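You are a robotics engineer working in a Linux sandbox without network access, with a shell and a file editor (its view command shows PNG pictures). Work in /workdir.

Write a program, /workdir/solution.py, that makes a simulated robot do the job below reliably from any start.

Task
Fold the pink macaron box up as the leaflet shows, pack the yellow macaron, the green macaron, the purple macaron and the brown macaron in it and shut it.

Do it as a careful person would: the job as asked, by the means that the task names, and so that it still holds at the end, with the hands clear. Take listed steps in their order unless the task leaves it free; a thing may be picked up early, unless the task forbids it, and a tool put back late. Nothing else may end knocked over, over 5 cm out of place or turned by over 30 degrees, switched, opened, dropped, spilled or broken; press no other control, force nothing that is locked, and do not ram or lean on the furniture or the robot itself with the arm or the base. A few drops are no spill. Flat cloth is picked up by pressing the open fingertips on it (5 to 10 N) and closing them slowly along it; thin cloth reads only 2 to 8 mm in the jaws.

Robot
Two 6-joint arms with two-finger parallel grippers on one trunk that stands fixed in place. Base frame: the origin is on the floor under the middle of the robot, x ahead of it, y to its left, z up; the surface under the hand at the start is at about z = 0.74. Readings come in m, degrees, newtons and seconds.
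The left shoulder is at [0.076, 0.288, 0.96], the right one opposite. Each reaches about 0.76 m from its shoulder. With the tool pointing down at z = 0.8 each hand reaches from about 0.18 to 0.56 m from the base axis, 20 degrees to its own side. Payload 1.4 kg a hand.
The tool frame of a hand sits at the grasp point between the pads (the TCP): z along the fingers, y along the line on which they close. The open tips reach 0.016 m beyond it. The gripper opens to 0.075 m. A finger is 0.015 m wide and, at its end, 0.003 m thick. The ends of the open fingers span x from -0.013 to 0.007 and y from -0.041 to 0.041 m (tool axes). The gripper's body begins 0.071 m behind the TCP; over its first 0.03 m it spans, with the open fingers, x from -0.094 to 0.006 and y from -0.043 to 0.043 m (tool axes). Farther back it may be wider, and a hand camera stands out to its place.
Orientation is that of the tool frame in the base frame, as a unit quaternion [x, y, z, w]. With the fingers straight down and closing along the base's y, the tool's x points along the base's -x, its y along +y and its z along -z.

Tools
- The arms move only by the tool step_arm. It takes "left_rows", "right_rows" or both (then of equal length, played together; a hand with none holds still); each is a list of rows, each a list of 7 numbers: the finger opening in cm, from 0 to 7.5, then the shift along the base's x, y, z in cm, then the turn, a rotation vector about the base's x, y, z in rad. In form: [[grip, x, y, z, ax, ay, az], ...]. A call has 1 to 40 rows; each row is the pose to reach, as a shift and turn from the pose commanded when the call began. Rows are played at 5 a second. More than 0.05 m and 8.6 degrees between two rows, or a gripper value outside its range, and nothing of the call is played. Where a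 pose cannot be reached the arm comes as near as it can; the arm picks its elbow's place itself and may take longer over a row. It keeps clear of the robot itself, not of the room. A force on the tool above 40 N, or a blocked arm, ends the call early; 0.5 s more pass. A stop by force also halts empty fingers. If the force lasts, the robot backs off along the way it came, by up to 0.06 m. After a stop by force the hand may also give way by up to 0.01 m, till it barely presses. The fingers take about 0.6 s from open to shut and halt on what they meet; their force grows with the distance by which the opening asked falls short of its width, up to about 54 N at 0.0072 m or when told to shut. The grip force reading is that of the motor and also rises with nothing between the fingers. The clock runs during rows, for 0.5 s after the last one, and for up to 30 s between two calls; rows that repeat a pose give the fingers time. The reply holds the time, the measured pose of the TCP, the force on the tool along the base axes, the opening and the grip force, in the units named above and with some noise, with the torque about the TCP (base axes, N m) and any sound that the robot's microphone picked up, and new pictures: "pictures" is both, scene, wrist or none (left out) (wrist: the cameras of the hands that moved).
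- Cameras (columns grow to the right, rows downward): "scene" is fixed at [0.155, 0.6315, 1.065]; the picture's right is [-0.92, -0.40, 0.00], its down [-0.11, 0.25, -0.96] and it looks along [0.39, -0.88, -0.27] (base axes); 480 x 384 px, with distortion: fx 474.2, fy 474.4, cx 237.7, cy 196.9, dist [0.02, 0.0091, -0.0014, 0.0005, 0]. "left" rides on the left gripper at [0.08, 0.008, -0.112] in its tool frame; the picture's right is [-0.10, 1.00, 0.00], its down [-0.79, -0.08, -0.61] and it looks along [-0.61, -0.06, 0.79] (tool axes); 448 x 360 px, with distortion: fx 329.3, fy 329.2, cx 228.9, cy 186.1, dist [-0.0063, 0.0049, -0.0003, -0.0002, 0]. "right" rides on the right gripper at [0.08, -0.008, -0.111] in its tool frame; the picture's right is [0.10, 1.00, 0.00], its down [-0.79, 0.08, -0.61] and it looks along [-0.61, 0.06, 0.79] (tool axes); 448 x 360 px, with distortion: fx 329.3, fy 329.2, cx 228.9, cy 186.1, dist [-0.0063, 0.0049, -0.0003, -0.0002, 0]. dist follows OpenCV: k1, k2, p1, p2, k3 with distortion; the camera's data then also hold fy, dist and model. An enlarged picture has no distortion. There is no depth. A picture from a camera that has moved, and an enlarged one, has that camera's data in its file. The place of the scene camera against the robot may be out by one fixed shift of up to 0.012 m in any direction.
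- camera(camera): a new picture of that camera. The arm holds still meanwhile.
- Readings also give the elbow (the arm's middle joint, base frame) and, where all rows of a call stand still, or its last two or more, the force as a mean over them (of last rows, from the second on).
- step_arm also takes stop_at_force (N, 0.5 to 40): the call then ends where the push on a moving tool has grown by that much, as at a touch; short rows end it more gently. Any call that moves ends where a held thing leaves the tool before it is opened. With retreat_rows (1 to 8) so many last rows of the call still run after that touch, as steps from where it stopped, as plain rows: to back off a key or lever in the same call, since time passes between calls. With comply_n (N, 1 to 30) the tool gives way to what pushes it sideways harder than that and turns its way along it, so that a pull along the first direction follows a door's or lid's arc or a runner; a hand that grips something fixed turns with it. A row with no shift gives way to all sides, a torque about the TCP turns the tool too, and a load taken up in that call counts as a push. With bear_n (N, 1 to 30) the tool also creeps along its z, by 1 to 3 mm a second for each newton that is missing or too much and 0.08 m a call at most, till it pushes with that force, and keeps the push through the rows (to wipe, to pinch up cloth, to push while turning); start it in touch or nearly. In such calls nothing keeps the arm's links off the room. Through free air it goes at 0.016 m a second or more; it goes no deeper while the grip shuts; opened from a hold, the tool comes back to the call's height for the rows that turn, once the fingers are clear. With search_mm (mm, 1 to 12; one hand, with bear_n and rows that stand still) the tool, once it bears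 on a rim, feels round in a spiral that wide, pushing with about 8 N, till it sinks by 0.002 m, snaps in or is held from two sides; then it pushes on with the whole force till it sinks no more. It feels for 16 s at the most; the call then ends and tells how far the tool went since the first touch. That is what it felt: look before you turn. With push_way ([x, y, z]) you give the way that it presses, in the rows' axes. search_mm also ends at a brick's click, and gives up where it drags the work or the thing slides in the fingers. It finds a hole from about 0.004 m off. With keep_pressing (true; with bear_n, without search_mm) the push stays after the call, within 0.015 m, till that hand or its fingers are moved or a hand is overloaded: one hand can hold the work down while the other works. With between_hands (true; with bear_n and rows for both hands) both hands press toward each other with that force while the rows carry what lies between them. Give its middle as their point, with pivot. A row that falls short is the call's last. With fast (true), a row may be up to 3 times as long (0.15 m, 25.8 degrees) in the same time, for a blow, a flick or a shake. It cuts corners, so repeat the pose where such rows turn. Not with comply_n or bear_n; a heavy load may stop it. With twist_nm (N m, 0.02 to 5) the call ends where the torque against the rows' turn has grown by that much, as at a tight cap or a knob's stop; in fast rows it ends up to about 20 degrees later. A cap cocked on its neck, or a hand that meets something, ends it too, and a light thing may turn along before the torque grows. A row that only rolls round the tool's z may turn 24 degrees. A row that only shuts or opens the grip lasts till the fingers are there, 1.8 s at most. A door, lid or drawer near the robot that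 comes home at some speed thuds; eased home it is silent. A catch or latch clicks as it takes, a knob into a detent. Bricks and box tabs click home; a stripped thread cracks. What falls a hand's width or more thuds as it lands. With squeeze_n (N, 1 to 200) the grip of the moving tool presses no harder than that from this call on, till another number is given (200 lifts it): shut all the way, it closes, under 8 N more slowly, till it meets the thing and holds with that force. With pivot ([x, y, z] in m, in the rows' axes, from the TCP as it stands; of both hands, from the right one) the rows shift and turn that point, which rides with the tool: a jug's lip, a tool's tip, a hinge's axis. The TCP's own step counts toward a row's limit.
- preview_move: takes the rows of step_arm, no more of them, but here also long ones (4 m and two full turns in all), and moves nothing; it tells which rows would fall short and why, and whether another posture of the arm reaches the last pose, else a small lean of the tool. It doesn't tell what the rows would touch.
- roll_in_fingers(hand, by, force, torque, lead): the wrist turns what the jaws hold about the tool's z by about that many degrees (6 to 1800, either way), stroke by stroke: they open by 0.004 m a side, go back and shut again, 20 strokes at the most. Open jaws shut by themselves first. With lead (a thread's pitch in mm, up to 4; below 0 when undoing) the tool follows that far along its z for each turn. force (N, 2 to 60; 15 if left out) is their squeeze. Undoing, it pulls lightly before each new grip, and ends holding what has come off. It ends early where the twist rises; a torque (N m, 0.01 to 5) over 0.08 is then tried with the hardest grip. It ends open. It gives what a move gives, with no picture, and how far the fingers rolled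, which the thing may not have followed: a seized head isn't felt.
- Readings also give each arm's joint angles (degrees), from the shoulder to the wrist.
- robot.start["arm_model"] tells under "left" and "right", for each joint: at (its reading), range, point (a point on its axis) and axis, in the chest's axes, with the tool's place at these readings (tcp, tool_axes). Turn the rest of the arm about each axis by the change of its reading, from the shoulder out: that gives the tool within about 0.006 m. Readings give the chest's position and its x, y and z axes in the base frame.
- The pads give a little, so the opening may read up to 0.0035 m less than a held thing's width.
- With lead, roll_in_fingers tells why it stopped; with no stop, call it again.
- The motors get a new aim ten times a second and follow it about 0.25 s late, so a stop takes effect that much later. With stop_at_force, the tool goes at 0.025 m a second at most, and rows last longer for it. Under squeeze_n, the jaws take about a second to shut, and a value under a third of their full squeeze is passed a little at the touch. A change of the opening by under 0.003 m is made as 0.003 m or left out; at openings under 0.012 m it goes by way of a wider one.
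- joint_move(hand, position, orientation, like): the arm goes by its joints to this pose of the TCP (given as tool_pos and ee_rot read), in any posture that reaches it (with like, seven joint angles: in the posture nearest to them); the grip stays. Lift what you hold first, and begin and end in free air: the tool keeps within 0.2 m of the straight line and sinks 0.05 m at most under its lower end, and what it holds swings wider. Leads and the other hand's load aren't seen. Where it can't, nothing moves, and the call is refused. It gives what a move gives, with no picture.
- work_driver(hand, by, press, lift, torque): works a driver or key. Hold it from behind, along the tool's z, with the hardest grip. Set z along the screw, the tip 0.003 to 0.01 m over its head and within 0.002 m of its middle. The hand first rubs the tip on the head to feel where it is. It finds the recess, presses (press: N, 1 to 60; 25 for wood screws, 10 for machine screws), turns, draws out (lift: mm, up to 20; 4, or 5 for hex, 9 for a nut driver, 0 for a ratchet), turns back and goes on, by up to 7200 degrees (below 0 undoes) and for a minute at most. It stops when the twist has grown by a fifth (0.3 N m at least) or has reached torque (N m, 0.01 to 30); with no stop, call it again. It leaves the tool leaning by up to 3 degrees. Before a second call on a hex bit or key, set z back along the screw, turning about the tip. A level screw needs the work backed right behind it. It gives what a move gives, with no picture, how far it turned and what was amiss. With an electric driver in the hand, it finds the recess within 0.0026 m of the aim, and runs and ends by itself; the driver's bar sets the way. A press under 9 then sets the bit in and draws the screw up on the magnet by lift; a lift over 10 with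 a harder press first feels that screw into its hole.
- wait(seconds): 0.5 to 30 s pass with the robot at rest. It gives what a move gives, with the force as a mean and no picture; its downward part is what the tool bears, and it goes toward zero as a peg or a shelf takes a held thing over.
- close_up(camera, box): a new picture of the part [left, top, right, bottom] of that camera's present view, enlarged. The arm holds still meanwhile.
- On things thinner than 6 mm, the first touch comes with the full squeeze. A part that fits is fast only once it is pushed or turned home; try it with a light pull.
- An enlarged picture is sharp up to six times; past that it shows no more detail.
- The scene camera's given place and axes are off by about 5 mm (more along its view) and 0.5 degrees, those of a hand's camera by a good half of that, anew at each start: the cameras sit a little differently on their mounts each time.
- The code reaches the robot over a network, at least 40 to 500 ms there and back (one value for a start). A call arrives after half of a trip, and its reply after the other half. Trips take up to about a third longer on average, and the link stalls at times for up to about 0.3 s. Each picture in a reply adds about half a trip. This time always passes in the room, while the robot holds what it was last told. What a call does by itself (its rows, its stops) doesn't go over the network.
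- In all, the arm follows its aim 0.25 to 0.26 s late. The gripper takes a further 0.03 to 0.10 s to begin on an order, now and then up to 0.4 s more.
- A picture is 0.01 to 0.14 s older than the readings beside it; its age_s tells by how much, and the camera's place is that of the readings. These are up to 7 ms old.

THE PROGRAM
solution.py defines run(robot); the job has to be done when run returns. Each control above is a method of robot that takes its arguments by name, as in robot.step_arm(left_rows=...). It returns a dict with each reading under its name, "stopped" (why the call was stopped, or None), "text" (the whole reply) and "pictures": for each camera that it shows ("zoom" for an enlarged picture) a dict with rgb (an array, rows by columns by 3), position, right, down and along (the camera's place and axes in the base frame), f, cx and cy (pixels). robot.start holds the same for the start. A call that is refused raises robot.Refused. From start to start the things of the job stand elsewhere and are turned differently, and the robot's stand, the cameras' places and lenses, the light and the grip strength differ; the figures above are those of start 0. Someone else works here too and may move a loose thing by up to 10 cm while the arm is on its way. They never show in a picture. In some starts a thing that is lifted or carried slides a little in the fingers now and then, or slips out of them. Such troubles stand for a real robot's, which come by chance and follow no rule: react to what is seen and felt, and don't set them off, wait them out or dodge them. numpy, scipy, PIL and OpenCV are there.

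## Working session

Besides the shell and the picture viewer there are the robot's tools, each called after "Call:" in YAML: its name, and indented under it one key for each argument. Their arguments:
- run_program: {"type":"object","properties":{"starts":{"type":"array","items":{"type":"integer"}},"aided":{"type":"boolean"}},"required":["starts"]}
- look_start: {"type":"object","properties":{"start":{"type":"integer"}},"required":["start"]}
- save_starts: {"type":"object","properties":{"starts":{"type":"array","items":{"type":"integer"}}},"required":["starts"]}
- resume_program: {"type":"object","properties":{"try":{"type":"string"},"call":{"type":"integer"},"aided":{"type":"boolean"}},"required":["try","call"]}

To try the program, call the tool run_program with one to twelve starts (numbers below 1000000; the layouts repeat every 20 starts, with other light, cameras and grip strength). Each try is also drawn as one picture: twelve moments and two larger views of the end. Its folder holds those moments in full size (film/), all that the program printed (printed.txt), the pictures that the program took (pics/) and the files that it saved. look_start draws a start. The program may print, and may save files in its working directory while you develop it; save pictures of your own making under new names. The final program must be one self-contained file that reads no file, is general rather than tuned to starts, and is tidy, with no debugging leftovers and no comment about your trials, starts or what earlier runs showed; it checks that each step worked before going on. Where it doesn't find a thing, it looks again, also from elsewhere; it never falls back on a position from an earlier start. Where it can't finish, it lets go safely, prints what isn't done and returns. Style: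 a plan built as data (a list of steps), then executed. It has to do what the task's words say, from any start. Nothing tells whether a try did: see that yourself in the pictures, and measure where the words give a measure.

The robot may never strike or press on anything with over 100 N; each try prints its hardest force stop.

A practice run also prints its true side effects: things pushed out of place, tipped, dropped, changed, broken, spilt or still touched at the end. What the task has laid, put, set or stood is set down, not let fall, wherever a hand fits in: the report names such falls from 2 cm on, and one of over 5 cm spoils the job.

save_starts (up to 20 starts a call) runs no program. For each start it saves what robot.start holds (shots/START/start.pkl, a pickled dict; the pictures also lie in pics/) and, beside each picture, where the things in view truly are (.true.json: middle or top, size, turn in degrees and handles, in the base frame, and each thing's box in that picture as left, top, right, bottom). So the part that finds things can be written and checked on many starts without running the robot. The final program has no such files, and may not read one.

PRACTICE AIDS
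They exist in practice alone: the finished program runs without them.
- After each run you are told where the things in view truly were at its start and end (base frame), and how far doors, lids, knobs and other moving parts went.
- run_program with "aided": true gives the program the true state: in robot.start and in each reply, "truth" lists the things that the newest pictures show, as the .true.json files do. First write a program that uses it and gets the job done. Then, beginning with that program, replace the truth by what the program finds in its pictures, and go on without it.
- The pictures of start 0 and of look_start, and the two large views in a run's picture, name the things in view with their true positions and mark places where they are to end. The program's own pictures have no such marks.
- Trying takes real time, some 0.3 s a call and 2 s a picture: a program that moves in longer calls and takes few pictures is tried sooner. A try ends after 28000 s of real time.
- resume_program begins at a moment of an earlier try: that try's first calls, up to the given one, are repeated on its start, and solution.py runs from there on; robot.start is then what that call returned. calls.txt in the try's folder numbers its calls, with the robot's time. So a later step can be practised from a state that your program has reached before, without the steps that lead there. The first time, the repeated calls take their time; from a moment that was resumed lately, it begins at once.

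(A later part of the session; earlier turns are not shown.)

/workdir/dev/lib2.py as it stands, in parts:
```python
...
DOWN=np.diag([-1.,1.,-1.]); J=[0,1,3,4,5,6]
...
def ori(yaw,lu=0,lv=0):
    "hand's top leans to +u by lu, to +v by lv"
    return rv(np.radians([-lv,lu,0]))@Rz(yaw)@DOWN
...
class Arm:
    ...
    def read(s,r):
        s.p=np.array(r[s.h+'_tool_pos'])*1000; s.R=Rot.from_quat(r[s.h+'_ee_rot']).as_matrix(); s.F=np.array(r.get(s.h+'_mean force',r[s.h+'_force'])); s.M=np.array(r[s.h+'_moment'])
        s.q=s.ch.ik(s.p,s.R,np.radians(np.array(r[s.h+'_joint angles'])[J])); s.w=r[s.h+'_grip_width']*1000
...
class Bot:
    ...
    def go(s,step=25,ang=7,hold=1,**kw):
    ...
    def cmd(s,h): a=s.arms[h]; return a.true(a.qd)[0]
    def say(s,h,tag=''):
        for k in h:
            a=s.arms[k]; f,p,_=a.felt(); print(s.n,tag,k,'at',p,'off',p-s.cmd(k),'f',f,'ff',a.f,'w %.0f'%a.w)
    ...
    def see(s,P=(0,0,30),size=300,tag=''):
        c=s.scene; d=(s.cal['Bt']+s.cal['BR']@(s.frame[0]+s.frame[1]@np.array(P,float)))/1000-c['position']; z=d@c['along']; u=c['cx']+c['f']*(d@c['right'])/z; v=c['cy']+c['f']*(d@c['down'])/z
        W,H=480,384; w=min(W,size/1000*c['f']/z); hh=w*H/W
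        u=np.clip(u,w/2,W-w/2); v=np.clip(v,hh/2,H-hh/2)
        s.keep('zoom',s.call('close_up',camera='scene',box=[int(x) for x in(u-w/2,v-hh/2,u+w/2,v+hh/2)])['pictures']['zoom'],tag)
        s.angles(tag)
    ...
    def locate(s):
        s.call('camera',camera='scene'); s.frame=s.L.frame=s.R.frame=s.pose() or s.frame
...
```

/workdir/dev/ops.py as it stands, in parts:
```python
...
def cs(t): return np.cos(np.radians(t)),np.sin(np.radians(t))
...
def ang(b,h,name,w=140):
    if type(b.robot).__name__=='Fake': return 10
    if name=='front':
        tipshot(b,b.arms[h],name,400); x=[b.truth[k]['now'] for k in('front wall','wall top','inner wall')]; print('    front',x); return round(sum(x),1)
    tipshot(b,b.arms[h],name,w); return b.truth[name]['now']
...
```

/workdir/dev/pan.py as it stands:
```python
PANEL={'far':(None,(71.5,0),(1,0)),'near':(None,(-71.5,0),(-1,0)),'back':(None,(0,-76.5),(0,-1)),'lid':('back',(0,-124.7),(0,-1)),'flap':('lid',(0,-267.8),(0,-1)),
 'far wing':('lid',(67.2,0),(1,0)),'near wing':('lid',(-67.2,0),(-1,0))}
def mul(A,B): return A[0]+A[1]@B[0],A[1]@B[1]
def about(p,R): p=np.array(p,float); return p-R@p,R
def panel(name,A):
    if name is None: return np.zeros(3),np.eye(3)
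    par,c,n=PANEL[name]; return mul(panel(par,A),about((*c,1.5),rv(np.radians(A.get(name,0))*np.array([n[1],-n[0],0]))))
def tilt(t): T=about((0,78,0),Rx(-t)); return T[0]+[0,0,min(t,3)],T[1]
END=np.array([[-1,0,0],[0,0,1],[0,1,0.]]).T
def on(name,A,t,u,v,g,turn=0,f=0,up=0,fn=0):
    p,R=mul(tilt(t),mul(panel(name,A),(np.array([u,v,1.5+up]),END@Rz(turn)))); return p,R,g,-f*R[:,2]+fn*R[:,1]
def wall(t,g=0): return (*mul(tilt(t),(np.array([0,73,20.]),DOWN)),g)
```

Call:
resume_program:
  try: "054_start2"
  call: 260
  aided: true

```text
start 2: the program ran to its end; ended at 608 s after 54 calls; force stops 1, the hardest at 46 N; side effects: mac box front is still touched; mac box inner is still touched; mac box lid is still touched; picture: runs/055_start2/film.png
truly, at the start (base frame, m): pink macaron box middle [0.332, -0.008, 0.741], turned -173.0 degrees; macaron middle [0.535, 0.101, 0.757], turned 91.0 degrees; pink macaron box inside top [0.332, -0.009, 0.743], turned -173.0 degrees; macaron middle [0.537, 0.021, 0.757], turned 131.0 degrees; macaron middle [0.538, -0.059, 0.757], turned 171.0 degrees; macaron middle [0.54, -0.139, 0.757], turned -149.0 degrees; pink macaron box back wall middle [0.343, -0.108, 0.741], turned to -0.0 degrees (shut 90.0, open 0.0); pink macaron box right back ear middle [0.249, -0.118, 0.741], turned to 0.0 degrees (shut 90.0, open 0.0); pink macaron box lid middle [0.355, -0.203, 0.741], turned to 0.0 degrees (shut 90.0, open 0.0); pink macaron box right lid wing middle [0.27, -0.216, 0.741], turned to 0.0 degrees (shut 90.0, open 0.0); pink macaron box right side middle [0.237, -0.019, 0.741], turned to -0.0 degrees (shut 90.0, open 0.0); pink macaron box left back ear middle [0.438, -0.096, 0.741], turned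 to 0.0 degrees (shut 90.0, open 0.0); pink macaron box left lid wing middle [0.44, -0.196, 0.741], turned to 0.0 degrees (shut 90.0, open 0.0); pink macaron box right front ear middle [0.225, 0.083, 0.741], turned to -0.0 degrees (shut 90.0, open 0.0); pink macaron box left side middle [0.427, 0.003, 0.741], turned to -0.0 degrees (shut 90.0, open 0.0); pink macaron box front wall middle [0.32, 0.092, 0.741], turned to -0.0 degrees (shut 90.0, open 0.0)
truly, at the end (base frame, m): pink macaron box middle [0.34, 0.062, 0.742], turned -180.0 degrees; macaron middle [0.535, 0.101, 0.757], turned 91.0 degrees; pink macaron box inside top [0.34, 0.061, 0.743], turned -180.0 degrees; macaron middle [0.537, 0.021, 0.757], turned 131.0 degrees; macaron middle [0.538, -0.059, 0.757], turned 171.0 degrees; macaron middle [0.54, -0.139, 0.757], turned -149.0 degrees; pink macaron box inner wall middle [0.34, 0.133, 0.767], turned to 100.0 degrees (shut 90.0, open 0.0); pink macaron box front wall middle [0.34, 0.139, 0.766], turned to 89.9 degrees (shut 90.0, open 0.0); pink macaron box wall top middle [0.34, 0.136, 0.79], turned to 80.5 degrees (shut 90.0, open 0.0); pink macaron box right lid wing middle [0.255, -0.137, 0.742], turned to 0.8 degrees (shut 90.0, open 0.0); pink macaron box lid middle [0.341, -0.134, 0.741], turned to 0.1 degrees (shut 90.0, open 0.0); pink macaron box lid flap middle [0.341, -0.225, 0.742], turned to 0.7 degrees (shut 90.0, open 0.0); pink macaron box left side middle [0.412, 0.063, 0.766], turned to 88.8 degrees (shut 90.0, open 0.0); pink macaron box right side middle [0.268, 0.062, 0.766], turned to 88.8 degrees (shut 90.0, open 0.0); pink macaron box back wall middle [0.34, -0.038, 0.742], turned to 0.0 degrees (shut 90.0, open 0.0); pink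 macaron box right back ear middle [0.295, -0.016, 0.766], turned to 79.8 degrees (shut 90.0, open 0.0)
truly, parts that move: pink macaron box back wall turns from 90 (shut) to 0 (open) degrees: -0 at the start, -1.3 to 25.4 on the way, 0 at the end; pink macaron box right back ear turns from 90 (shut) to 0 (open) degrees: 0 at the start, 0 to 81.4 on the way, 79.8 at the end; pink macaron box lid turns from 90 (shut) to 0 (open) degrees: 0 at the start, -0.3 to 35.2 on the way, 0.1 at the end; pink macaron box right lid wing turns from 90 (shut) to 0 (open) degrees: 0 at the start, 0 to 0.8 on the way, 0.8 at the end; pink macaron box right side turns from 90 (shut) to 0 (open) degrees: -0 at the start, -0 to 89.8 on the way, 88.8 at the end; pink macaron box left back ear turns from 90 (shut) to 0 (open) degrees: 0 at the start, 0 to 81.1 on the way, 78.5 at the end; pink macaron box left lid wing turns from 90 (shut) to 0 (open) degrees: 0 at the start, 0 to 0.2 on the way, 0.2 at the end; pink macaron box right front ear turns from 90 (shut) to 0 (open) degrees: -0 at the start, -0 to 90 on the way, 89.6 at the end
89 lbe=79 rfe=90 ls=89 fw=90 lfe~90 wt=81 iw=100 lf=1
== step 3 near [] at call 280
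283  R at [ -79.4 -154.   167.8] off [ 1.1 -1.  -1.3] f [-1.3 -0.7  1. ] ff [0. 0. 0.] w 0
   285  box -1 7 -0.6 tilt 11 bw~4 rbe=80 l=8 rs=89 lbe~79 rfe=90 ls=89 fw=90 lfe~90 wt=81 iw=100 lf=1
285  L at [-0.2 79.6 22.9] off [-0.2  2.4 -0.7] f [ 0.2  0.4 -0.1] ff [0. 0. 0.] w 9
285  R at [ -56.4 -151.4  170.6] off [-1.3  0.6  1. ] f [ 1.8  1.4 -2.3] ff [0. 0. 0.] w 0
   287  box -1 7 -0.4 tilt 11 bw=4 rbe=80 l~8 rs=89 lbe=79 rfe=90 ls=89 fw=90 lfe~90 wt=81 iw=100 lf~1
== step 4 flap [] at call 288
   292  box -1 2 0.1 tilt 0 bw~4 rbe~80 l=6 rs=89 lbe~79 rfe=90 ls=89 fw=90 lfe~90 wt=81 iw=100 lf=1
292  L at [-0.1 73.1 18.9] off [-0.1  0.1 -1.1] f [-0.8  1.  -1.6] ff [0. 0. 0.] w 9
292  R at [ -21.1 -260.    22.3] off [-1.1  0.2  0.1] f [ 2.9  1.2 -3.2] ff [0. 0. 0.] w 0
   294  box -1 2 0.1 tilt 0 bw~4 rbe~80 l=8 rs=89 lbe~79 rfe=90 ls=89 fw=90 lfe~90 wt=81 iw=100 lf=1
== step 5 press [] at call 294
297 0.7 R at [   1.7 -229.2    4.4] off [ 1.7  8.3 -1.1] f [  0.4  -0.6 -14.3] ff [  0.    1.2 -13.9] w 0
   299  box -1 2 0.1 tilt 0 bw~4 rbe~80 l=5 rs=89 lbe~79 rfe=90 ls=89 fw=90 lfe~90 wt=81 iw=100 lf=1
== step 6 crease ['left lid wing'] at call 299
301 0.1 R at [  48.9 -209.4   18.6] off [-3.9 -4.4  3.4] f [  6.6  -1.1 -21.6] ff [ 0.  0. -8.] w 60
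303 0.2 R at [  39.2 -212.5   17.6] off [ 3.7 -7.5  5.4] f [  9.9   1.3 -22.6] ff [  0.   0. -12.] w 27
305 0.2 R at [  37.8 -202.1   11.7] off [12.   2.9  2. ] f [ -4.5  -2.1 -26.3] ff [  0.   0. -20.] w 27
   306  box 1 2 1.2 tilt 0 rbe~80 rs=89 lbe~79 rfe=90 ls=89 fw=90 lfe~90 wt=81 iw=100 lf=1
   308  box 1 2 0.4 tilt 0 rbe~80 l=4 rs=89 lbe=78 rfe=90 ls=89 fw=90 lfe~90 wt=80 iw=100 lf=1
== step 7 crease ['right lid wing'] at call 308
310 0.1 R at [ -51.8 -202.3   18.6] off [1.  2.7 3.4] f [ -1.7  -1.2 -15.5] ff [ 0.  0. -8.] w 60
LIMIT right [ 24.5  63.8  70.4  88.9  66.2 -75.3]
312 0.1 R at [ -36.4 -201.    17.8] off [-0.8  4.   5.6] f [ -5.3  -1.  -17.2] ff [  0.   0. -12.] w 27
   ! 313 stopped in row 25 (right hand): the force on the tool passed its limit at 46 N (the readings are from after the stop); the commanded pose is now the measured one

SHORT
313  L at [ 0.8 74.1 18.8] off [ 0.5  0.2 -0. ] f [-0.8 -0.3 -1. ] ff [0. 0. 0.] w 9
313  R at [ -40.2 -211.1   11.1] off [ 4.7 -0.7  5.2] f [  7.3  -0.9 -38.7] ff [0. 0. 0.] w 28
   314  box 0 2 0.2 tilt 0 rbe~80 rlw=1 rs=89 lbe~78 rfe=90 ls=89 fw=90 lfe~90 wt=80 iw=100 lf=1
```

```bash
cd /workdir/dev; ./pr 48 | cut -c1-140 | grep -v " L at"
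```

```text
== step 0 grab [] at call 260
== step 1 up [] at call 262
   267  box 0 28 -0.4 tilt 41 bw=-1 rbe=80 rs=90 lbe=78 rfe=90 ls=90 fw=90 lfe~90 wt=92 iw=88
   269  box -4 2 -1.8 tilt 5 bw=19 rbe=80 l=25 rs=89 lbe=79 rfe=90 ls=89 fw=90 lfe~90 wt=92 iw=88
269  R at [  -6.6 -103.5   23.5] off [-6.5 -0.8 -3. ] f [2.  3.7 0.6] ff [0.  4.6 3.9] w 0
   271  box -6 16 -0.8 tilt 4 bw=25 rbe=81 l=35 rs=89 lbe=81 rfe=90 ls=89 fw=90 lfe~90 wt=89 iw=92
271  R at [ -6.3 -93.3  14. ] off [ -6.3 -12.8 -23.5] f [2.1 7.2 8.1] ff [0. 6. 0.] w 0
   273  box -3 3 -0.7 tilt 1 bw=18 rbe=80 l=21 rs~89 lbe=79 rfe=90 ls~89 fw=90 lfe~90 wt=82 iw=99
== step 2 farwing [] at call 273
276  R at [  86.9 -191.9  103.9] off [ 0.9  0.  -1.1] f [-2.7 -1.   0.8] ff [0. 0. 0.] w 0
   278  box 0 4 -0.4 tilt 1 bw~4 rbe~80 l=8 rs=89 lbe=79 rfe=90 ls=89 fw=90 lfe~90 wt=81 iw=100 lf=1
278  R at [  54.1 -183.1  115.1] off [-1.  -1.4 -0.1] f [ 1.7 -0.4  1.2] ff [0. 0. 0.] w 0
   280  box 0 4 -0.2 tilt 1 bw=4 rbe=80 l~8 rs=89 lbe=79 rfe=90 ls=89 fw=90 lfe~90 wt=81 iw=100 lf=1
== step 3 near [] at call 280
283  R at [ -79.4 -154.   167.8] off [ 1.1 -1.  -1.3] f [-1.3 -0.7  1. ] ff [0. 0. 0.] w 0
   285  box -1 7 -0.6 tilt 11 bw~4 rbe=80 l=8 rs=89 lbe~79 rfe=90 ls=89 fw=90 lfe~90 wt=81 iw=100 lf=1
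285  R at [ -56.4 -151.4  170.6] off [-1.3  0.6  1. ] f [ 1.8  1.4 -2.3] ff [0. 0. 0.] w 0
   287  box -1 7 -0.4 tilt 11 bw=4 rbe=80 l~8 rs=89 lbe=79 rfe=90 ls=89 fw=90 lfe~90 wt=81 iw=100 lf~1
== step 4 flap [] at call 288
   292  box -1 2 0.1 tilt 0 bw~4 rbe~80 l=6 rs=89 lbe~79 rfe=90 ls=89 fw=90 lfe~90 wt=81 iw=100 lf=1
292  R at [ -21.1 -260.    22.3] off [-1.1  0.2  0.1] f [ 2.9  1.2 -3.2] ff [0. 0. 0.] w 0
   294  box -1 2 0.1 tilt 0 bw~4 rbe~80 l=8 rs=89 lbe~79 rfe=90 ls=89 fw=90 lfe~90 wt=81 iw=100 lf=1
== step 5 press [] at call 294
297 0.7 R at [   1.7 -229.2    4.4] off [ 1.7  8.3 -1.1] f [  0.4  -0.6 -14.3] ff [  0.    1.2 -13.9] w 0
   299  box -1 2 0.1 tilt 0 bw~4 rbe~80 l=5 rs=89 lbe~79 rfe=90 ls=89 fw=90 lfe~90 wt=81 iw=100 lf=1
== step 6 crease ['left lid wing'] at call 299
301 0.1 R at [  48.9 -209.4   18.6] off [-3.9 -4.4  3.4] f [  6.6  -1.1 -21.6] ff [ 0.  0. -8.] w 60
303 0.2 R at [  39.2 -212.5   17.6] off [ 3.7 -7.5  5.4] f [  9.9   1.3 -22.6] ff [  0.   0. -12.] w 27
305 0.2 R at [  37.8 -202.1   11.7] off [12.   2.9  2. ] f [ -4.5  -2.1 -26.3] ff [  0.   0. -20.] w 27
   306  box 1 2 1.2 tilt 0 rbe~80 rs=89 lbe~79 rfe=90 ls=89 fw=90 lfe~90 wt=81 iw=100 lf=1
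   308  box 1 2 0.4 tilt 0 rbe~80 l=4 rs=89 lbe=78 rfe=90 ls=89 fw=90 lfe~90 wt=80 iw=100 lf=1
== step 7 crease ['right lid wing'] at call 308
310 0.1 R at [ -51.8 -202.3   18.6] off [1.  2.7 3.4] f [ -1.7  -1.2 -15.5] ff [ 0.  0. -8.] w 60
LIMIT right [ 24.5  63.8  70.4  88.9  66.2 -75.3]
312 0.1 R at [ -36.4 -201.    17.8] off [-0.8  4.   5.6] f [ -5.3  -1.  -17.2] ff [  0.   0. -12.] w 27
   ! 313 stopped in row 25 (right hand): the force on the tool passed its limit at 46 N (the readings are from after the stop); the commande

SHORT
313  R at [ -40.2 -211.1   11.1] off [ 4.7 -0.7  5.2] f [  7.3  -0.9 -38.7] ff [0. 0. 0.] w 28
   314  box 0 2 0.2 tilt 0 rbe~80 rlw=1 rs=89 lbe~78 rfe=90 ls=89 fw=90 lfe~90 wt=80 iw=100 lf=1
```

```bash
cd /workdir/dev; cat > e22.py <<'E'
def precrease(b,U=-4):
    h='L'; b.L.tip=np.array([0,0,16.]); b.locate()
    def Q(vi,vo,z,f=(0,0)): return (np.array([U,(vi+vo)/2,z]),DOWN,vo-vi,(0,*f))
    def C(fw,d,g=0,r=2.5,f=0):
        c,s=cs(fw); C,S=cs(d); return (np.array([U,76.5+48.1*c+r*C,1.5+48.1*s+r*S]),ori(0,0,90-d),g,(0,f*s,-f*c))
    b.go(L=[Q(105,170,105),Q(105,170,52),Q(85,125,52,(-2,0)),Q(70,90,52,(-3,0)),Q(66,78,52,(-4,0))],step=8); b.say('L',ang(b,h,'front'))
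    b.go(L=[C(90,90,0,f=-3)],hold=3); b.say('L',ang(b,h,'front'))
    for part in(((80,92,1),(70,94,2),(60,96,4)),((45,100,5),(30,104,6)),((15,108,7),(2,112,9)),((0,118,12),)):
        b.go(L=[C(fw,d,0,3,f) for fw,d,f in part],step=5); b.say('L',ang(b,h,'front'))
    b.see((0,90,40),260)
    b.go(L=[C(10,100,0,3),C(30,100,0,3),C(50,115,0,3),C(28,95,0,3),C(28,95,25,3),C(28,95,25,65)],step=6); ang(b,h,'front'); b.see((0,90,40),260)
def roll(b,U=0):
    h='L'
    def V(I,Q,f=(0,0)):
        I=np.array(I,float); Q=np.array(Q,float); d=Q-I
        return (np.r_[U,(I+Q)/2],ori(0,0,-np.degrees(np.arctan2(d[1],d[0]))),np.linalg.norm(d),(0,*f))
    b.go(L=[V((135,120),(165,85)),V((125,88),(150,30)),V((105,80),(125,14))],step=10); b.say('L',ang(b,h,'front'))
    for w in(V((85,88),(112,25),(-1,2)),V((65,88),(96,36),(-3,1)),V((48,78),(78,41),(-5,0)),V((44,60),(78,41),(-4,-2)),V((43,42),(78,40),(-3,-4)),V((50,28),(78,28),(-1,-4)),V((60,22),(78,22),(0,-2)),V((68,22),(78,22))):
        b.go(L=[w],step=4,ang=5); b.say('L',ang(b,h,'front'))
    b.see((0,60,40),260); b.go(L=[((U,73,22),None,0)],hold=5); b.say('L',ang(b,h,'front'))
    p=b.cmd('L'); b.go(L=[(p,None,28),(p+[0,0,55],)],step=8); ang(b,'L','front'); b.see((0,60,40),260)
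def main(b): precrease(b); print('== roll',b.n); roll(b)
E
RES="042 201" ./mk ops.py pan.py e22.py
```

```text
calls 224
```

Call:
resume_program:
  try: "042_start2"
  call: 201
  aided: true

```text
start 2: the program ran to its end; ended at 413 s after 41 calls; force stops 0; side effects: mac box is still touched; picture: runs/056_start2/film.png
truly, at the start (base frame, m): pink macaron box middle [0.332, -0.008, 0.741], turned -173.0 degrees; macaron middle [0.535, 0.101, 0.757], turned 91.0 degrees; pink macaron box inside top [0.332, -0.009, 0.743], turned -173.0 degrees; macaron middle [0.537, 0.021, 0.757], turned 131.0 degrees; macaron middle [0.538, -0.059, 0.757], turned 171.0 degrees; macaron middle [0.54, -0.139, 0.757], turned -149.0 degrees; pink macaron box back wall middle [0.343, -0.108, 0.741], turned to -0.0 degrees (shut 90.0, open 0.0); pink macaron box right back ear middle [0.249, -0.118, 0.741], turned to 0.0 degrees (shut 90.0, open 0.0); pink macaron box lid middle [0.355, -0.203, 0.741], turned to 0.0 degrees (shut 90.0, open 0.0); pink macaron box right lid wing middle [0.27, -0.216, 0.741], turned to 0.0 degrees (shut 90.0, open 0.0); pink macaron box right side middle [0.237, -0.019, 0.741], turned to -0.0 degrees (shut 90.0, open 0.0); pink macaron box left back ear middle [0.438, -0.096, 0.741], turned to 0.0 degrees (shut 90.0, open 0.0); pink macaron box left lid wing middle [0.44, -0.196, 0.741], turned to 0.0 degrees (shut 90.0, open 0.0); pink macaron box right front ear middle [0.225, 0.083, 0.741], turned to -0.0 degrees (shut 90.0, open 0.0); pink macaron box left side middle [0.427, 0.003, 0.741], turned to -0.0 degrees (shut 90.0, open 0.0); pink macaron box front wall middle [0.32, 0.092, 0.741], turned to -0.0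 degrees (shut 90.0, open 0.0)
truly, at the end (base frame, m): pink macaron box middle [0.36, 0.005, 0.741], turned -177.0 degrees; macaron middle [0.535, 0.101, 0.757], turned 91.0 degrees; pink macaron box inside top [0.36, 0.003, 0.743], turned -177.0 degrees; macaron middle [0.537, 0.021, 0.757], turned 131.0 degrees; macaron middle [0.538, -0.059, 0.757], turned 171.0 degrees; macaron middle [0.54, -0.139, 0.757], turned -149.0 degrees; pink macaron box inner wall middle [0.355, 0.086, 0.791], turned to 59.4 degrees (shut 90.0, open 0.0); pink macaron box wall top middle [0.354, 0.11, 0.782], turned to 56.6 degrees (shut 90.0, open 0.0); pink macaron box right back ear middle [0.319, -0.076, 0.766], turned to 79.8 degrees (shut 90.0, open 0.0); pink macaron box right side middle [0.288, 0.001, 0.766], turned to 88.9 degrees (shut 90.0, open 0.0); pink macaron box front wall middle [0.355, 0.096, 0.76], turned to 51.5 degrees (shut 90.0, open 0.0); pink macaron box left front ear middle [0.399, 0.083, 0.767], turned to 84.8 degrees (shut 90.0, open 0.0); pink macaron box right front ear middle [0.313, 0.077, 0.766], turned to 86.4 degrees (shut 90.0, open 0.0); pink macaron box back wall middle [0.366, -0.096, 0.742], turned to 0.3 degrees (shut 90.0, open 0.0); pink macaron box left back ear middle [0.411, -0.071, 0.767], turned to 78.5 degrees (shut 90.0, open 0.0); pink macaron box left side middle [0.433, 0.009, 0.766], turned to 86.8 degrees (shut 90.0, open 0.0)
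truly, parts that move: pink macaron box back wall turns from 90 (shut) to 0 (open) degrees: -0 at the start, -0 to 0.3 on the way, 0.3 at the end; pink macaron box right back ear turns from 90 (shut) to 0 (open) degrees: 0 at the start, 0 to 79.8 on the way, 79.8 at the end; pink macaron box lid turns from 90 (shut) to 0 (open) degrees: 0 at the start, 0 to 0 on the way, 0 at the end; pink macaron box right lid wing turns from 90 (shut) to 0 (open) degrees: 0 at the start, 0 to 0 on the way, 0 at the end; pink macaron box right side turns from 90 (shut) to 0 (open) degrees: -0 at the start, -0 to 89.1 on the way, 88.9 at the end; pink macaron box left back ear turns from 90 (shut) to 0 (open) degrees: 0 at the start, 0 to 78.6 on the way, 78.5 at the end; pink macaron box left lid wing turns from 90 (shut) to 0 (open) degrees: 0 at the start, 0 to 0 on the way, 0 at the end; pink macaron box right front ear turns from 90 (shut) to 0 (open) degrees: -0 at the start, -0 to 103.8 on the way, 86.4 at the end
    front [87.2, 6.8, 10.1]
204 104.1 L at [-10.1  74.4  54.4] off [-6.1  2.4  2.4] f [ 4.8 -5.9 -3.7] ff [ 0. -4.  0.] w 12
    front [86.7, 3.5, -0.1]
206 90.1 L at [-2.8 75.8 53.5] off [ 1.2 -0.7  1.4] f [-3.9  0.6  0. ] ff [ 0. -3.  0.] w 2
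    front [56.4, 35.1, 5.9]
208 97.4 L at [ -8.4 105.6  46.2] off [-4.4  5.4  0.1] f [ 3.5 -1.7 -3.2] ff [ 0.   3.5 -2. ] w 2
    front [26.2, 72.9, 6.2]
210 105.3 L at [ -9.1 121.6  27.9] off [-5.1  4.2 -0.5] f [ 3.5 -1.8 -4.5] ff [ 0.   3.  -5.2] w 2
    front [1.8, 101.6, 9.6]
212 113.0 L at [ -9.4 126.2   8.6] off [-5.4  2.8  2.7] f [  2.8  -1.7 -11.7] ff [ 0.   0.3 -9. ] w 2
    front [-0.0, 105.2, 14.4]
214 119.6 L at [ -8.3 126.6   7.6] off [-4.3  3.4  3.5] f [  0.8  -0.9 -15.8] ff [  0.   0. -12.] w 2
   215  box 0 1 0.0 tilt 0 rbe=80 rs=80 lbe=78 rfe=79 ls=81 lfe=95 wt=105 iw=14
    front [26.0, 57.1, 6.9]
   218  box 0 1 0.0 tilt 0 rbe=80 rs=80 lbe=78 rfe=79 ls=81 fw=26 lfe=81 wt=57 iw=7
== roll 218
    front [26.0, 57.1, 6.9]
220 90.0 L at [ -3.5 114.8  47.7] off [-3.5 -0.2  0.7] f [ 0.4  0.6 -2.6] ff [0. 0. 0.] w 67
    front [40.0, 56.9, 6.9]
222 103.8 L at [ 0.6 98.2 57.6] off [ 0.6 -0.3  1.1] f [-2.2  1.1  4.6] ff [ 0. -1.  2.] w 67
    front [65.8, 56.8, 6.9]
224 129.5 L at [-0.2 79.3 62.7] off [-0.2 -1.2  0.7] f [-0.5 -0.2  4.4] ff [ 0. -3.  1.] w 60
    front [91.8, 50.8, 6.9]
226 149.5 L at [ 2.2 62.8 57.9] off [ 2.2 -0.2 -1.6] f [-0.7 -2.6  4.7] ff [ 0. -5.  0.] w 48
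    front [92.2, 51.2, 23.7]
228 167.1 L at [-2.1 59.8 52.6] off [-2.1 -1.2  2.1] f [ 2.1 -6.6 -5.1] ff [ 0. -4. -2.] w 38
    front [92.0, 40.1, 55.0]
230 187.1 L at [-3.4 60.  51.8] off [-3.4 -0.6 10.8] f [ -0.7  -6.6 -23.4] ff [ 0. -3. -4.] w 35
    front [87.6, 78.8, 66.1]
232 232.5 L at [-2.6 65.  29. ] off [-2.6  1.   1. ] f [-0.1 -0.9 -5. ] ff [ 0. -1. -4.] w 28
    front [89.6, 87.7, 73.9]
234 251.2 L at [-4.4 69.9 25.9] off [-4.4  0.9  3.9] f [  1.2  -2.  -10.1] ff [ 0.  0. -2.] w 18
    front [90.2, 75.5, 92.3]
236 258.0 L at [ 0.5 67.8 26.5] off [ 0.5 -5.2  4.5] f [-4.   2.5 -5.7] ff [0. 0. 0.] w 14
   237  box 0 1 0.2 tilt 0 rbe=80 rs=89 lbe=78 rfe=90 ls=89 fw=90 lfe=90 wt=75 iw=92
    front [90.0, 69.2, 110.8]
239 270.0 L at [-2.7 74.2 26.5] off [-2.7  1.2  4.5] f [ 0.4 -2.2 -4.2] ff [0. 0. 0.] w 8
    front [51.5, 56.6, 59.4]
   242  box 0 2 -0.0 tilt 0 rbe=80 rs=89 lbe=78 rfe=86 ls=87 fw=52 lfe=85 wt=57 iw=59
```

```bash
cd /workdir/dev; python3 - <<'E'
s=open('e22.py').read()
i=s.index('def roll'); 
s=s[:i]+'''def square(b):
    for s in(1,-1):
        O=ori(-90,0,28); b.L.tip=np.array([0,s*30,16.])
        b.go(L=[((s*92,40,100),O,60),((s*92,40,36),),((s*80,40,36),),((s*72,40,36),None,None,(-s*3,0,0))],step=10,hold=3); b.see((0,60,40),300)
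        b.go(L=[((s*80,40,36),),((s*92,40,36),),((s*92,40,100),)],step=6); b.see((0,60,40),300)
    b.L.tip=np.array([0,0,16.])
def roll(b,U=0):
    h='L'
    def V(I,Q,f=(0,0)):
        I=np.array(I,float); Q=np.array(Q,float); d=Q-I
        return (np.r_[U,(I+Q)/2],ori(0,0,-np.degrees(np.arctan2(d[1],d[0]))),np.linalg.norm(d),(0,*f))
    b.go(L=[V((135,120),(165,85)),V((125,88),(150,30)),V((105,80),(125,14)),V((85,88),(112,25),(-1,2)),V((65,88),(96,36),(-3,1))],step=7); b.say('L',ang(b,h,'front'))
    for w in(V((50,78),(80,41),(-4,0)),V((45,60),(80,41),(-2.5,-2)),V((44,42),(80,40),(-1,-4)),V((50,28),(79,28),(-1,-4)),V((58,18),(79,18),(-1,-2))):
        b.go(L=[w],step=4,ang=5); b.say('L',ang(b,h,'front'))
    b.go(L=[((U,73,20),None,0,(0,0,3))],hold=5,squeeze_n=30); b.say('L',ang(b,h,'front'))
    b.go(L=[((U,73,20),None,0,(0,0,-4))],hold=3,squeeze_n=10); b.say('L',ang(b,h,'front'))
    for z,f in((19,10),(17,16),(14,20)):
        b.go(L=[((U,73,z),None,0,(0,0,-f))],step=1,hold=3); b.say('L',ang(b,h,'front'))
    b.go(L=[((U,73,15),None,28),((U,73,75),)],step=8,squeeze_n=200); ang(b,'L','front'); b.see((0,60,40),260)
def main(b): roll(b); square(b)
'''
open('e22.py','w').write(s)
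E
RES="056 218" ./mk ops.py pan.py e22.py
```

```text
calls 239
```

```bash
cd /workdir/dev; sed -i 's/def main(b): roll(b); square(b)/def main(b): square(b); roll(b)/' e22.py; RES="056 218" ./mk ops.py pan.py e22.py
```

```text
calls 239
```

Call:
resume_program:
  try: "056_start2"
  call: 218
  aided: true

```text
start 2: the program ran to its end; ended at 441 s after 33 calls; force stops 0; side effects: mac box is still touched; picture: runs/057_start2/film.png
truly, at the start (base frame, m): pink macaron box middle [0.332, -0.008, 0.741], turned -173.0 degrees; macaron middle [0.535, 0.101, 0.757], turned 91.0 degrees; pink macaron box inside top [0.332, -0.009, 0.743], turned -173.0 degrees; macaron middle [0.537, 0.021, 0.757], turned 131.0 degrees; macaron middle [0.538, -0.059, 0.757], turned 171.0 degrees; macaron middle [0.54, -0.139, 0.757], turned -149.0 degrees; pink macaron box back wall middle [0.343, -0.108, 0.741], turned to -0.0 degrees (shut 90.0, open 0.0); pink macaron box right back ear middle [0.249, -0.118, 0.741], turned to 0.0 degrees (shut 90.0, open 0.0); pink macaron box lid middle [0.355, -0.203, 0.741], turned to 0.0 degrees (shut 90.0, open 0.0); pink macaron box right lid wing middle [0.27, -0.216, 0.741], turned to 0.0 degrees (shut 90.0, open 0.0); pink macaron box right side middle [0.237, -0.019, 0.741], turned to -0.0 degrees (shut 90.0, open 0.0); pink macaron box left back ear middle [0.438, -0.096, 0.741], turned to 0.0 degrees (shut 90.0, open 0.0); pink macaron box left lid wing middle [0.44, -0.196, 0.741], turned to 0.0 degrees (shut 90.0, open 0.0); pink macaron box right front ear middle [0.225, 0.083, 0.741], turned to -0.0 degrees (shut 90.0, open 0.0); pink macaron box left side middle [0.427, 0.003, 0.741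], turned to -0.0 degrees (shut 90.0, open 0.0); pink macaron box front wall middle [0.32, 0.092, 0.741], turned to -0.0 degrees (shut 90.0, open 0.0)
truly, at the end (base frame, m): pink macaron box middle [0.36, 0.006, 0.741], turned -177.0 degrees; macaron middle [0.535, 0.101, 0.757], turned 91.0 degrees; pink macaron box inside top [0.36, 0.004, 0.743], turned -177.0 degrees; macaron middle [0.537, 0.021, 0.757], turned 131.0 degrees; macaron middle [0.538, -0.059, 0.757], turned 171.0 degrees; macaron middle [0.54, -0.139, 0.757], turned -149.0 degrees; pink macaron box wall top middle [0.356, 0.079, 0.791], turned to 69.6 degrees (shut 90.0, open 0.0); pink macaron box inner wall middle [0.356, 0.075, 0.768], turned to 108.7 degrees (shut 90.0, open 0.0); pink macaron box right back ear middle [0.32, -0.075, 0.765], turned to 79.8 degrees (shut 90.0, open 0.0); pink macaron box front wall middle [0.356, 0.082, 0.766], turned to 89.8 degrees (shut 90.0, open 0.0); pink macaron box right side middle [0.289, 0.002, 0.766], turned to 90.1 degrees (shut 90.0, open 0.0); pink macaron box left front ear middle [0.399, 0.081, 0.766], turned to 89.6 degrees (shut 90.0, open 0.0); pink macaron box right front ear middle [0.314, 0.076, 0.765], turned to 89.6 degrees (shut 90.0, open 0.0); pink macaron box back wall middle [0.366, -0.095, 0.742], turned to 0.3 degrees (shut 90.0, open 0.0); pink macaron box left back ear middle [0.41, -0.07, 0.766], turned to 78.5 degrees (shut 90.0, open 0.0); pink macaron box left side middle [0.432, 0.01, 0.766], turned to 89.1 degrees (shut 90.0, open 0.0)
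truly, parts that move: pink macaron box back wall turns from 90 (shut) to 0 (open) degrees: -0 at the start, -0 to 0.3 on the way, 0.3 at the end; pink macaron box right back ear turns from 90 (shut) to 0 (open) degrees: 0 at the start, 0 to 79.8 on the way, 79.8 at the end; pink macaron box lid turns from 90 (shut) to 0 (open) degrees: 0 at the start, 0 to 0 on the way, 0 at the end; pink macaron box right lid wing turns from 90 (shut) to 0 (open) degrees: 0 at the start, 0 to 0 on the way, 0 at the end; pink macaron box right side turns from 90 (shut) to 0 (open) degrees: -0 at the start, -0 to 90.2 on the way, 90.1 at the end; pink macaron box left back ear turns from 90 (shut) to 0 (open) degrees: 0 at the start, 0 to 78.6 on the way, 78.5 at the end; pink macaron box left lid wing turns from 90 (shut) to 0 (open) degrees: 0 at the start, 0 to 0 on the way, 0 at the end; pink macaron box right front ear turns from 90 (shut) to 0 (open) degrees: -0 at the start, -0 to 97.9 on the way, 89.6 at the end
   220  box 0 1 0.0 tilt 0 rbe=80 rs=80 lbe=78 rfe=79 ls=90 fw=20 lfe=83 wt=57 iw=7
   222  box 0 1 0.2 tilt 0 rbe=80 rs=80 lbe=78 rfe=79 ls=87 fw=20 lfe=81 wt=57 iw=7
   224  box 0 1 0.2 tilt 0 rbe=80 rs=90 lbe=78 rfe=79 ls=87 fw=15 lfe=81 wt=57 iw=7
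   226  box 0 2 -0.0 tilt 0 rbe=80 rs=90 lbe=78 rfe=79 ls=87 fw=15 lfe=81 wt=57 iw=7
    front [66.3, 56.7, 6.9]
228 129.9 L at [-0.1 79.2 63. ] off [-0.1 -1.4  1.1] f [0.  0.6 3.9] ff [ 0. -3.  1.] w 60
    front [89.7, 53.3, 6.9]
230 149.9 L at [ 0.8 64.9 58. ] off [ 0.8 -0.1 -1.5] f [-1.4 -1.5  3.8] ff [ 0. -4.  0.] w 48
    front [90.1, 63.4, 13.7]
232 167.2 L at [-4.3 59.9 52.7] off [-4.3 -2.6  2.2] f [ 4.5 -2.6 -2.2] ff [ 0.  -2.5 -2. ] w 41
    front [90.3, 86.8, 27.5]
234 204.6 L at [-3.7 62.1 40.4] off [-3.7  0.1 -0.6] f [ 3.8 -3.2 -3.1] ff [ 0. -1. -4.] w 35
    front [89.3, 97.8, 42.0]
236 229.1 L at [-4.7 66.  29.1] off [-4.7  1.5  1.1] f [ 3.5 -3.7 -8. ] ff [ 0. -1. -4.] w 29
    front [89.5, 97.5, 60.0]
238 247.0 L at [-1.8 69.  21.7] off [-1.8  0.5  3.7] f [ -0.9  -1.7 -10.1] ff [ 0. -1. -2.] w 21
    front [89.6, 83.3, 80.6]
240 253.5 L at [ 1.3 68.1 22.4] off [ 1.3 -4.9  2.4] f [-3.2  2.4  0.5] ff [0. 0. 3.] w 17
    front [89.0, 84.0, 80.3]
242 253.3 L at [-1.8 69.9 22.5] off [-1.8 -3.1  2.5] f [-0.1 -0.2 -4.8] ff [ 0.  0. -4.] w 18
    front [88.7, 84.4, 80.1]
244 253.2 L at [-3.8 71.  22. ] off [-3.8 -2.   3. ] f [  0.4  -1.1 -17.3] ff [  0.   0. -10.] w 17
    front [88.6, 84.4, 80.3]
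246 253.3 L at [-3.9 68.9 17.9] off [-3.9 -4.1  0.9] f [ -1.5  -0.  -20.6] ff [  0.   0. -16.] w 18
    front [88.6, 83.9, 81.1]
248 253.6 L at [-3.3 67.8 12.5] off [-3.3 -5.2 -1.5] f [ -1.4   1.5 -19.5] ff [  0.   0. -20.] w 20
    front [89.8, 69.6, 108.7]
   251  box 1 3 -0.2 tilt 0 rbe=80 rs=90 lbe=78 rfe=90 ls=89 fw=90 lfe=90 wt=70 iw=109
```

```bash
cd /workdir/dev; python3 - <<'E'
s=open('e22.py').read()
i=s.index('    for w in(V((50,78)'); 
s=s[:i]+'''    b.go(L=[V((50,78),(80,41),(-4,0)),V((45,60),(80,41),(-2.5,-2)),V((44,42),(80,40),(-1,-4)),V((48,28),(79,28),(-1,-4)),V((53,12),(79,12),(-1,-2))],step=4,ang=5); b.say('L',ang(b,h,'front')); print('== pinch',b.n)
    b.go(L=[((U,72,13),None,0,(0,0,4))],hold=6,squeeze_n=200); b.say('L',ang(b,h,'front'))
    b.go(L=[((U,73,13),None,0,(0,0,-4))],hold=3,squeeze_n=12); b.say('L',ang(b,h,'front'))
    for z,f in((12,10),(11,16),(10,22)):
        b.go(L=[((U,73,z),None,0,(0,0,-f))],step=1,hold=3); b.say('L',ang(b,h,'front'))
    b.go(L=[((U,73,11),None,14,(0,0,-3)),((U,73,12),None,28),((U,73,75),)],step=8); ang(b,'L','front'); b.see((0,60,40),260)
def main(b): roll(b)
'''
open('e22.py','w').write(s)
E
RES="057 226" ./mk ops.py pan.py e22.py
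```

```text
calls 235
```

Call:
resume_program:
  try: "057_start2"
  call: 226
  aided: true

```text
start 2: the program ran to its end; ended at 437 s after 17 calls; force stops 0; side effects: mac box is still touched; picture: runs/058_start2/film.png
truly, at the start (base frame, m): pink macaron box middle [0.332, -0.008, 0.741], turned -173.0 degrees; macaron middle [0.535, 0.101, 0.757], turned 91.0 degrees; pink macaron box inside top [0.332, -0.009, 0.743], turned -173.0 degrees; macaron middle [0.537, 0.021, 0.757], turned 131.0 degrees; macaron middle [0.538, -0.059, 0.757], turned 171.0 degrees; macaron middle [0.54, -0.139, 0.757], turned -149.0 degrees; pink macaron box back wall middle [0.343, -0.108, 0.741], turned to -0.0 degrees (shut 90.0, open 0.0); pink macaron box right back ear middle [0.249, -0.118, 0.741], turned to 0.0 degrees (shut 90.0, open 0.0); pink macaron box lid middle [0.355, -0.203, 0.741], turned to 0.0 degrees (shut 90.0, open 0.0); pink macaron box right lid wing middle [0.27, -0.216, 0.741], turned to 0.0 degrees (shut 90.0, open 0.0); pink macaron box right side middle [0.237, -0.019, 0.741], turned to -0.0 degrees (shut 90.0, open 0.0); pink macaron box left back ear middle [0.438, -0.096, 0.741], turned to 0.0 degrees (shut 90.0, open 0.0); pink macaron box left lid wing middle [0.44, -0.196, 0.741], turned to 0.0 degrees (shut 90.0, open 0.0); pink macaron box right front ear middle [0.225, 0.083, 0.741], turned to -0.0 degrees (shut 90.0, open 0.0); pink macaron box left side middle [0.427, 0.003, 0.741], turned to -0.0 degrees (shut 90.0, open 0.0); pink macaron box front wall middle [0.32, 0.092, 0.741], turned to -0.0 degrees (shut 90.0, open 0.0)
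truly, at the end (base frame, m): pink macaron box middle [0.36, 0.005, 0.741], turned -177.0 degrees; macaron middle [0.535, 0.101, 0.757], turned 91.0 degrees; pink macaron box inside top [0.36, 0.004, 0.743], turned -177.0 degrees; macaron middle [0.537, 0.021, 0.757], turned 131.0 degrees; macaron middle [0.538, -0.059, 0.757], turned 171.0 degrees; macaron middle [0.54, -0.139, 0.757], turned -149.0 degrees; pink macaron box wall top middle [0.356, 0.079, 0.79], turned to 78.7 degrees (shut 90.0, open 0.0); pink macaron box right back ear middle [0.32, -0.075, 0.765], turned to 79.8 degrees (shut 90.0, open 0.0); pink macaron box inner wall middle [0.356, 0.075, 0.767], turned to 100.3 degrees (shut 90.0, open 0.0); pink macaron box front wall middle [0.356, 0.082, 0.766], turned to 89.5 degrees (shut 90.0, open 0.0); pink macaron box right side middle [0.289, 0.001, 0.766], turned to 90.0 degrees (shut 90.0, open 0.0); pink macaron box left front ear middle [0.398, 0.081, 0.766], turned to 89.6 degrees (shut 90.0, open 0.0); pink macaron box right front ear middle [0.314, 0.076, 0.766], turned to 89.6 degrees (shut 90.0, open 0.0); pink macaron box back wall middle [0.366, -0.095, 0.742], turned to 0.3 degrees (shut 90.0, open 0.0); pink macaron box left back ear middle [0.41, -0.07, 0.766], turned to 78.5 degrees (shut 90.0, open 0.0); pink macaron box left side middle [0.432, 0.01, 0.766], turned to 89.2 degrees (shut 90.0, open 0.0)
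truly, parts that move: pink macaron box back wall turns from 90 (shut) to 0 (open) degrees: -0 at the start, -0 to 0.3 on the way, 0.3 at the end; pink macaron box right back ear turns from 90 (shut) to 0 (open) degrees: 0 at the start, 0 to 79.8 on the way, 79.8 at the end; pink macaron box lid turns from 90 (shut) to 0 (open) degrees: 0 at the start, -0.3 to 0 on the way, -0.3 at the end; pink macaron box right lid wing turns from 90 (shut) to 0 (open) degrees: 0 at the start, 0 to 0 on the way, 0 at the end; pink macaron box right side turns from 90 (shut) to 0 (open) degrees: -0 at the start, -0 to 90 on the way, 90 at the end; pink macaron box left back ear turns from 90 (shut) to 0 (open) degrees: 0 at the start, 0 to 78.5 on the way, 78.5 at the end; pink macaron box left lid wing turns from 90 (shut) to 0 (open) degrees: 0 at the start, 0 to 0 on the way, 0 at the end; pink macaron box right front ear turns from 90 (shut) to 0 (open) degrees: -0 at the start, -0 to 89.6 on the way, 89.6 at the end
    front [66.4, 56.7, 6.9]
228 130.0 L at [ 0.  79.8 62.5] off [ 0.  -0.7  0.5] f [-2.9 -1.7  3.7] ff [ 0. -3.  1.] w 60
    front [88.7, 97.3, 60.0]
230 246.0 L at [-0.5 66.4 12.4] off [-0.5  0.4  0.4] f [-0.3 -1.  -4.6] ff [ 0. -1. -2.] w 26
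== pinch 230
    front [90.0, 69.4, 110.6]
232 270.0 L at [ 2.6 72.7 13.7] off [2.6 0.7 0.7] f [-3.3  1.3  5. ] ff [0. 0. 4.] w 8
    front [90.0, 69.4, 110.6]
234 270.0 L at [ 0.4 75.  13.1] off [0.4 1.9 0.1] f [-0.6 -0.4 -0.5] ff [ 0.  0. -4.] w 8
    front [90.0, 69.5, 110.6]
236 270.1 L at [ 0.4 74.3 12.7] off [0.4 1.3 0.7] f [ -3.1   0.7 -14.1] ff [  0.   0. -10.] w 8
    front [90.0, 70.5, 109.6]
238 270.1 L at [-1.6 74.3 12.1] off [-1.6  1.3  1.1] f [ -2.6   0.2 -20.3] ff [  0.   0. -16.] w 8
    front [90.0, 73.8, 106.5]
240 270.3 L at [-5.2 75.5 11.1] off [-5.2  2.5  1.1] f [ -1.1  -0.6 -26.4] ff [  0.   0. -22.] w 9
    front [89.5, 78.6, 100.3]
   243  box 1 2 -0.0 tilt 0 rbe=80 rs=90 lbe=78 rfe=90 ls=89 fw=90 lfe=90 wt=79 iw=100
```

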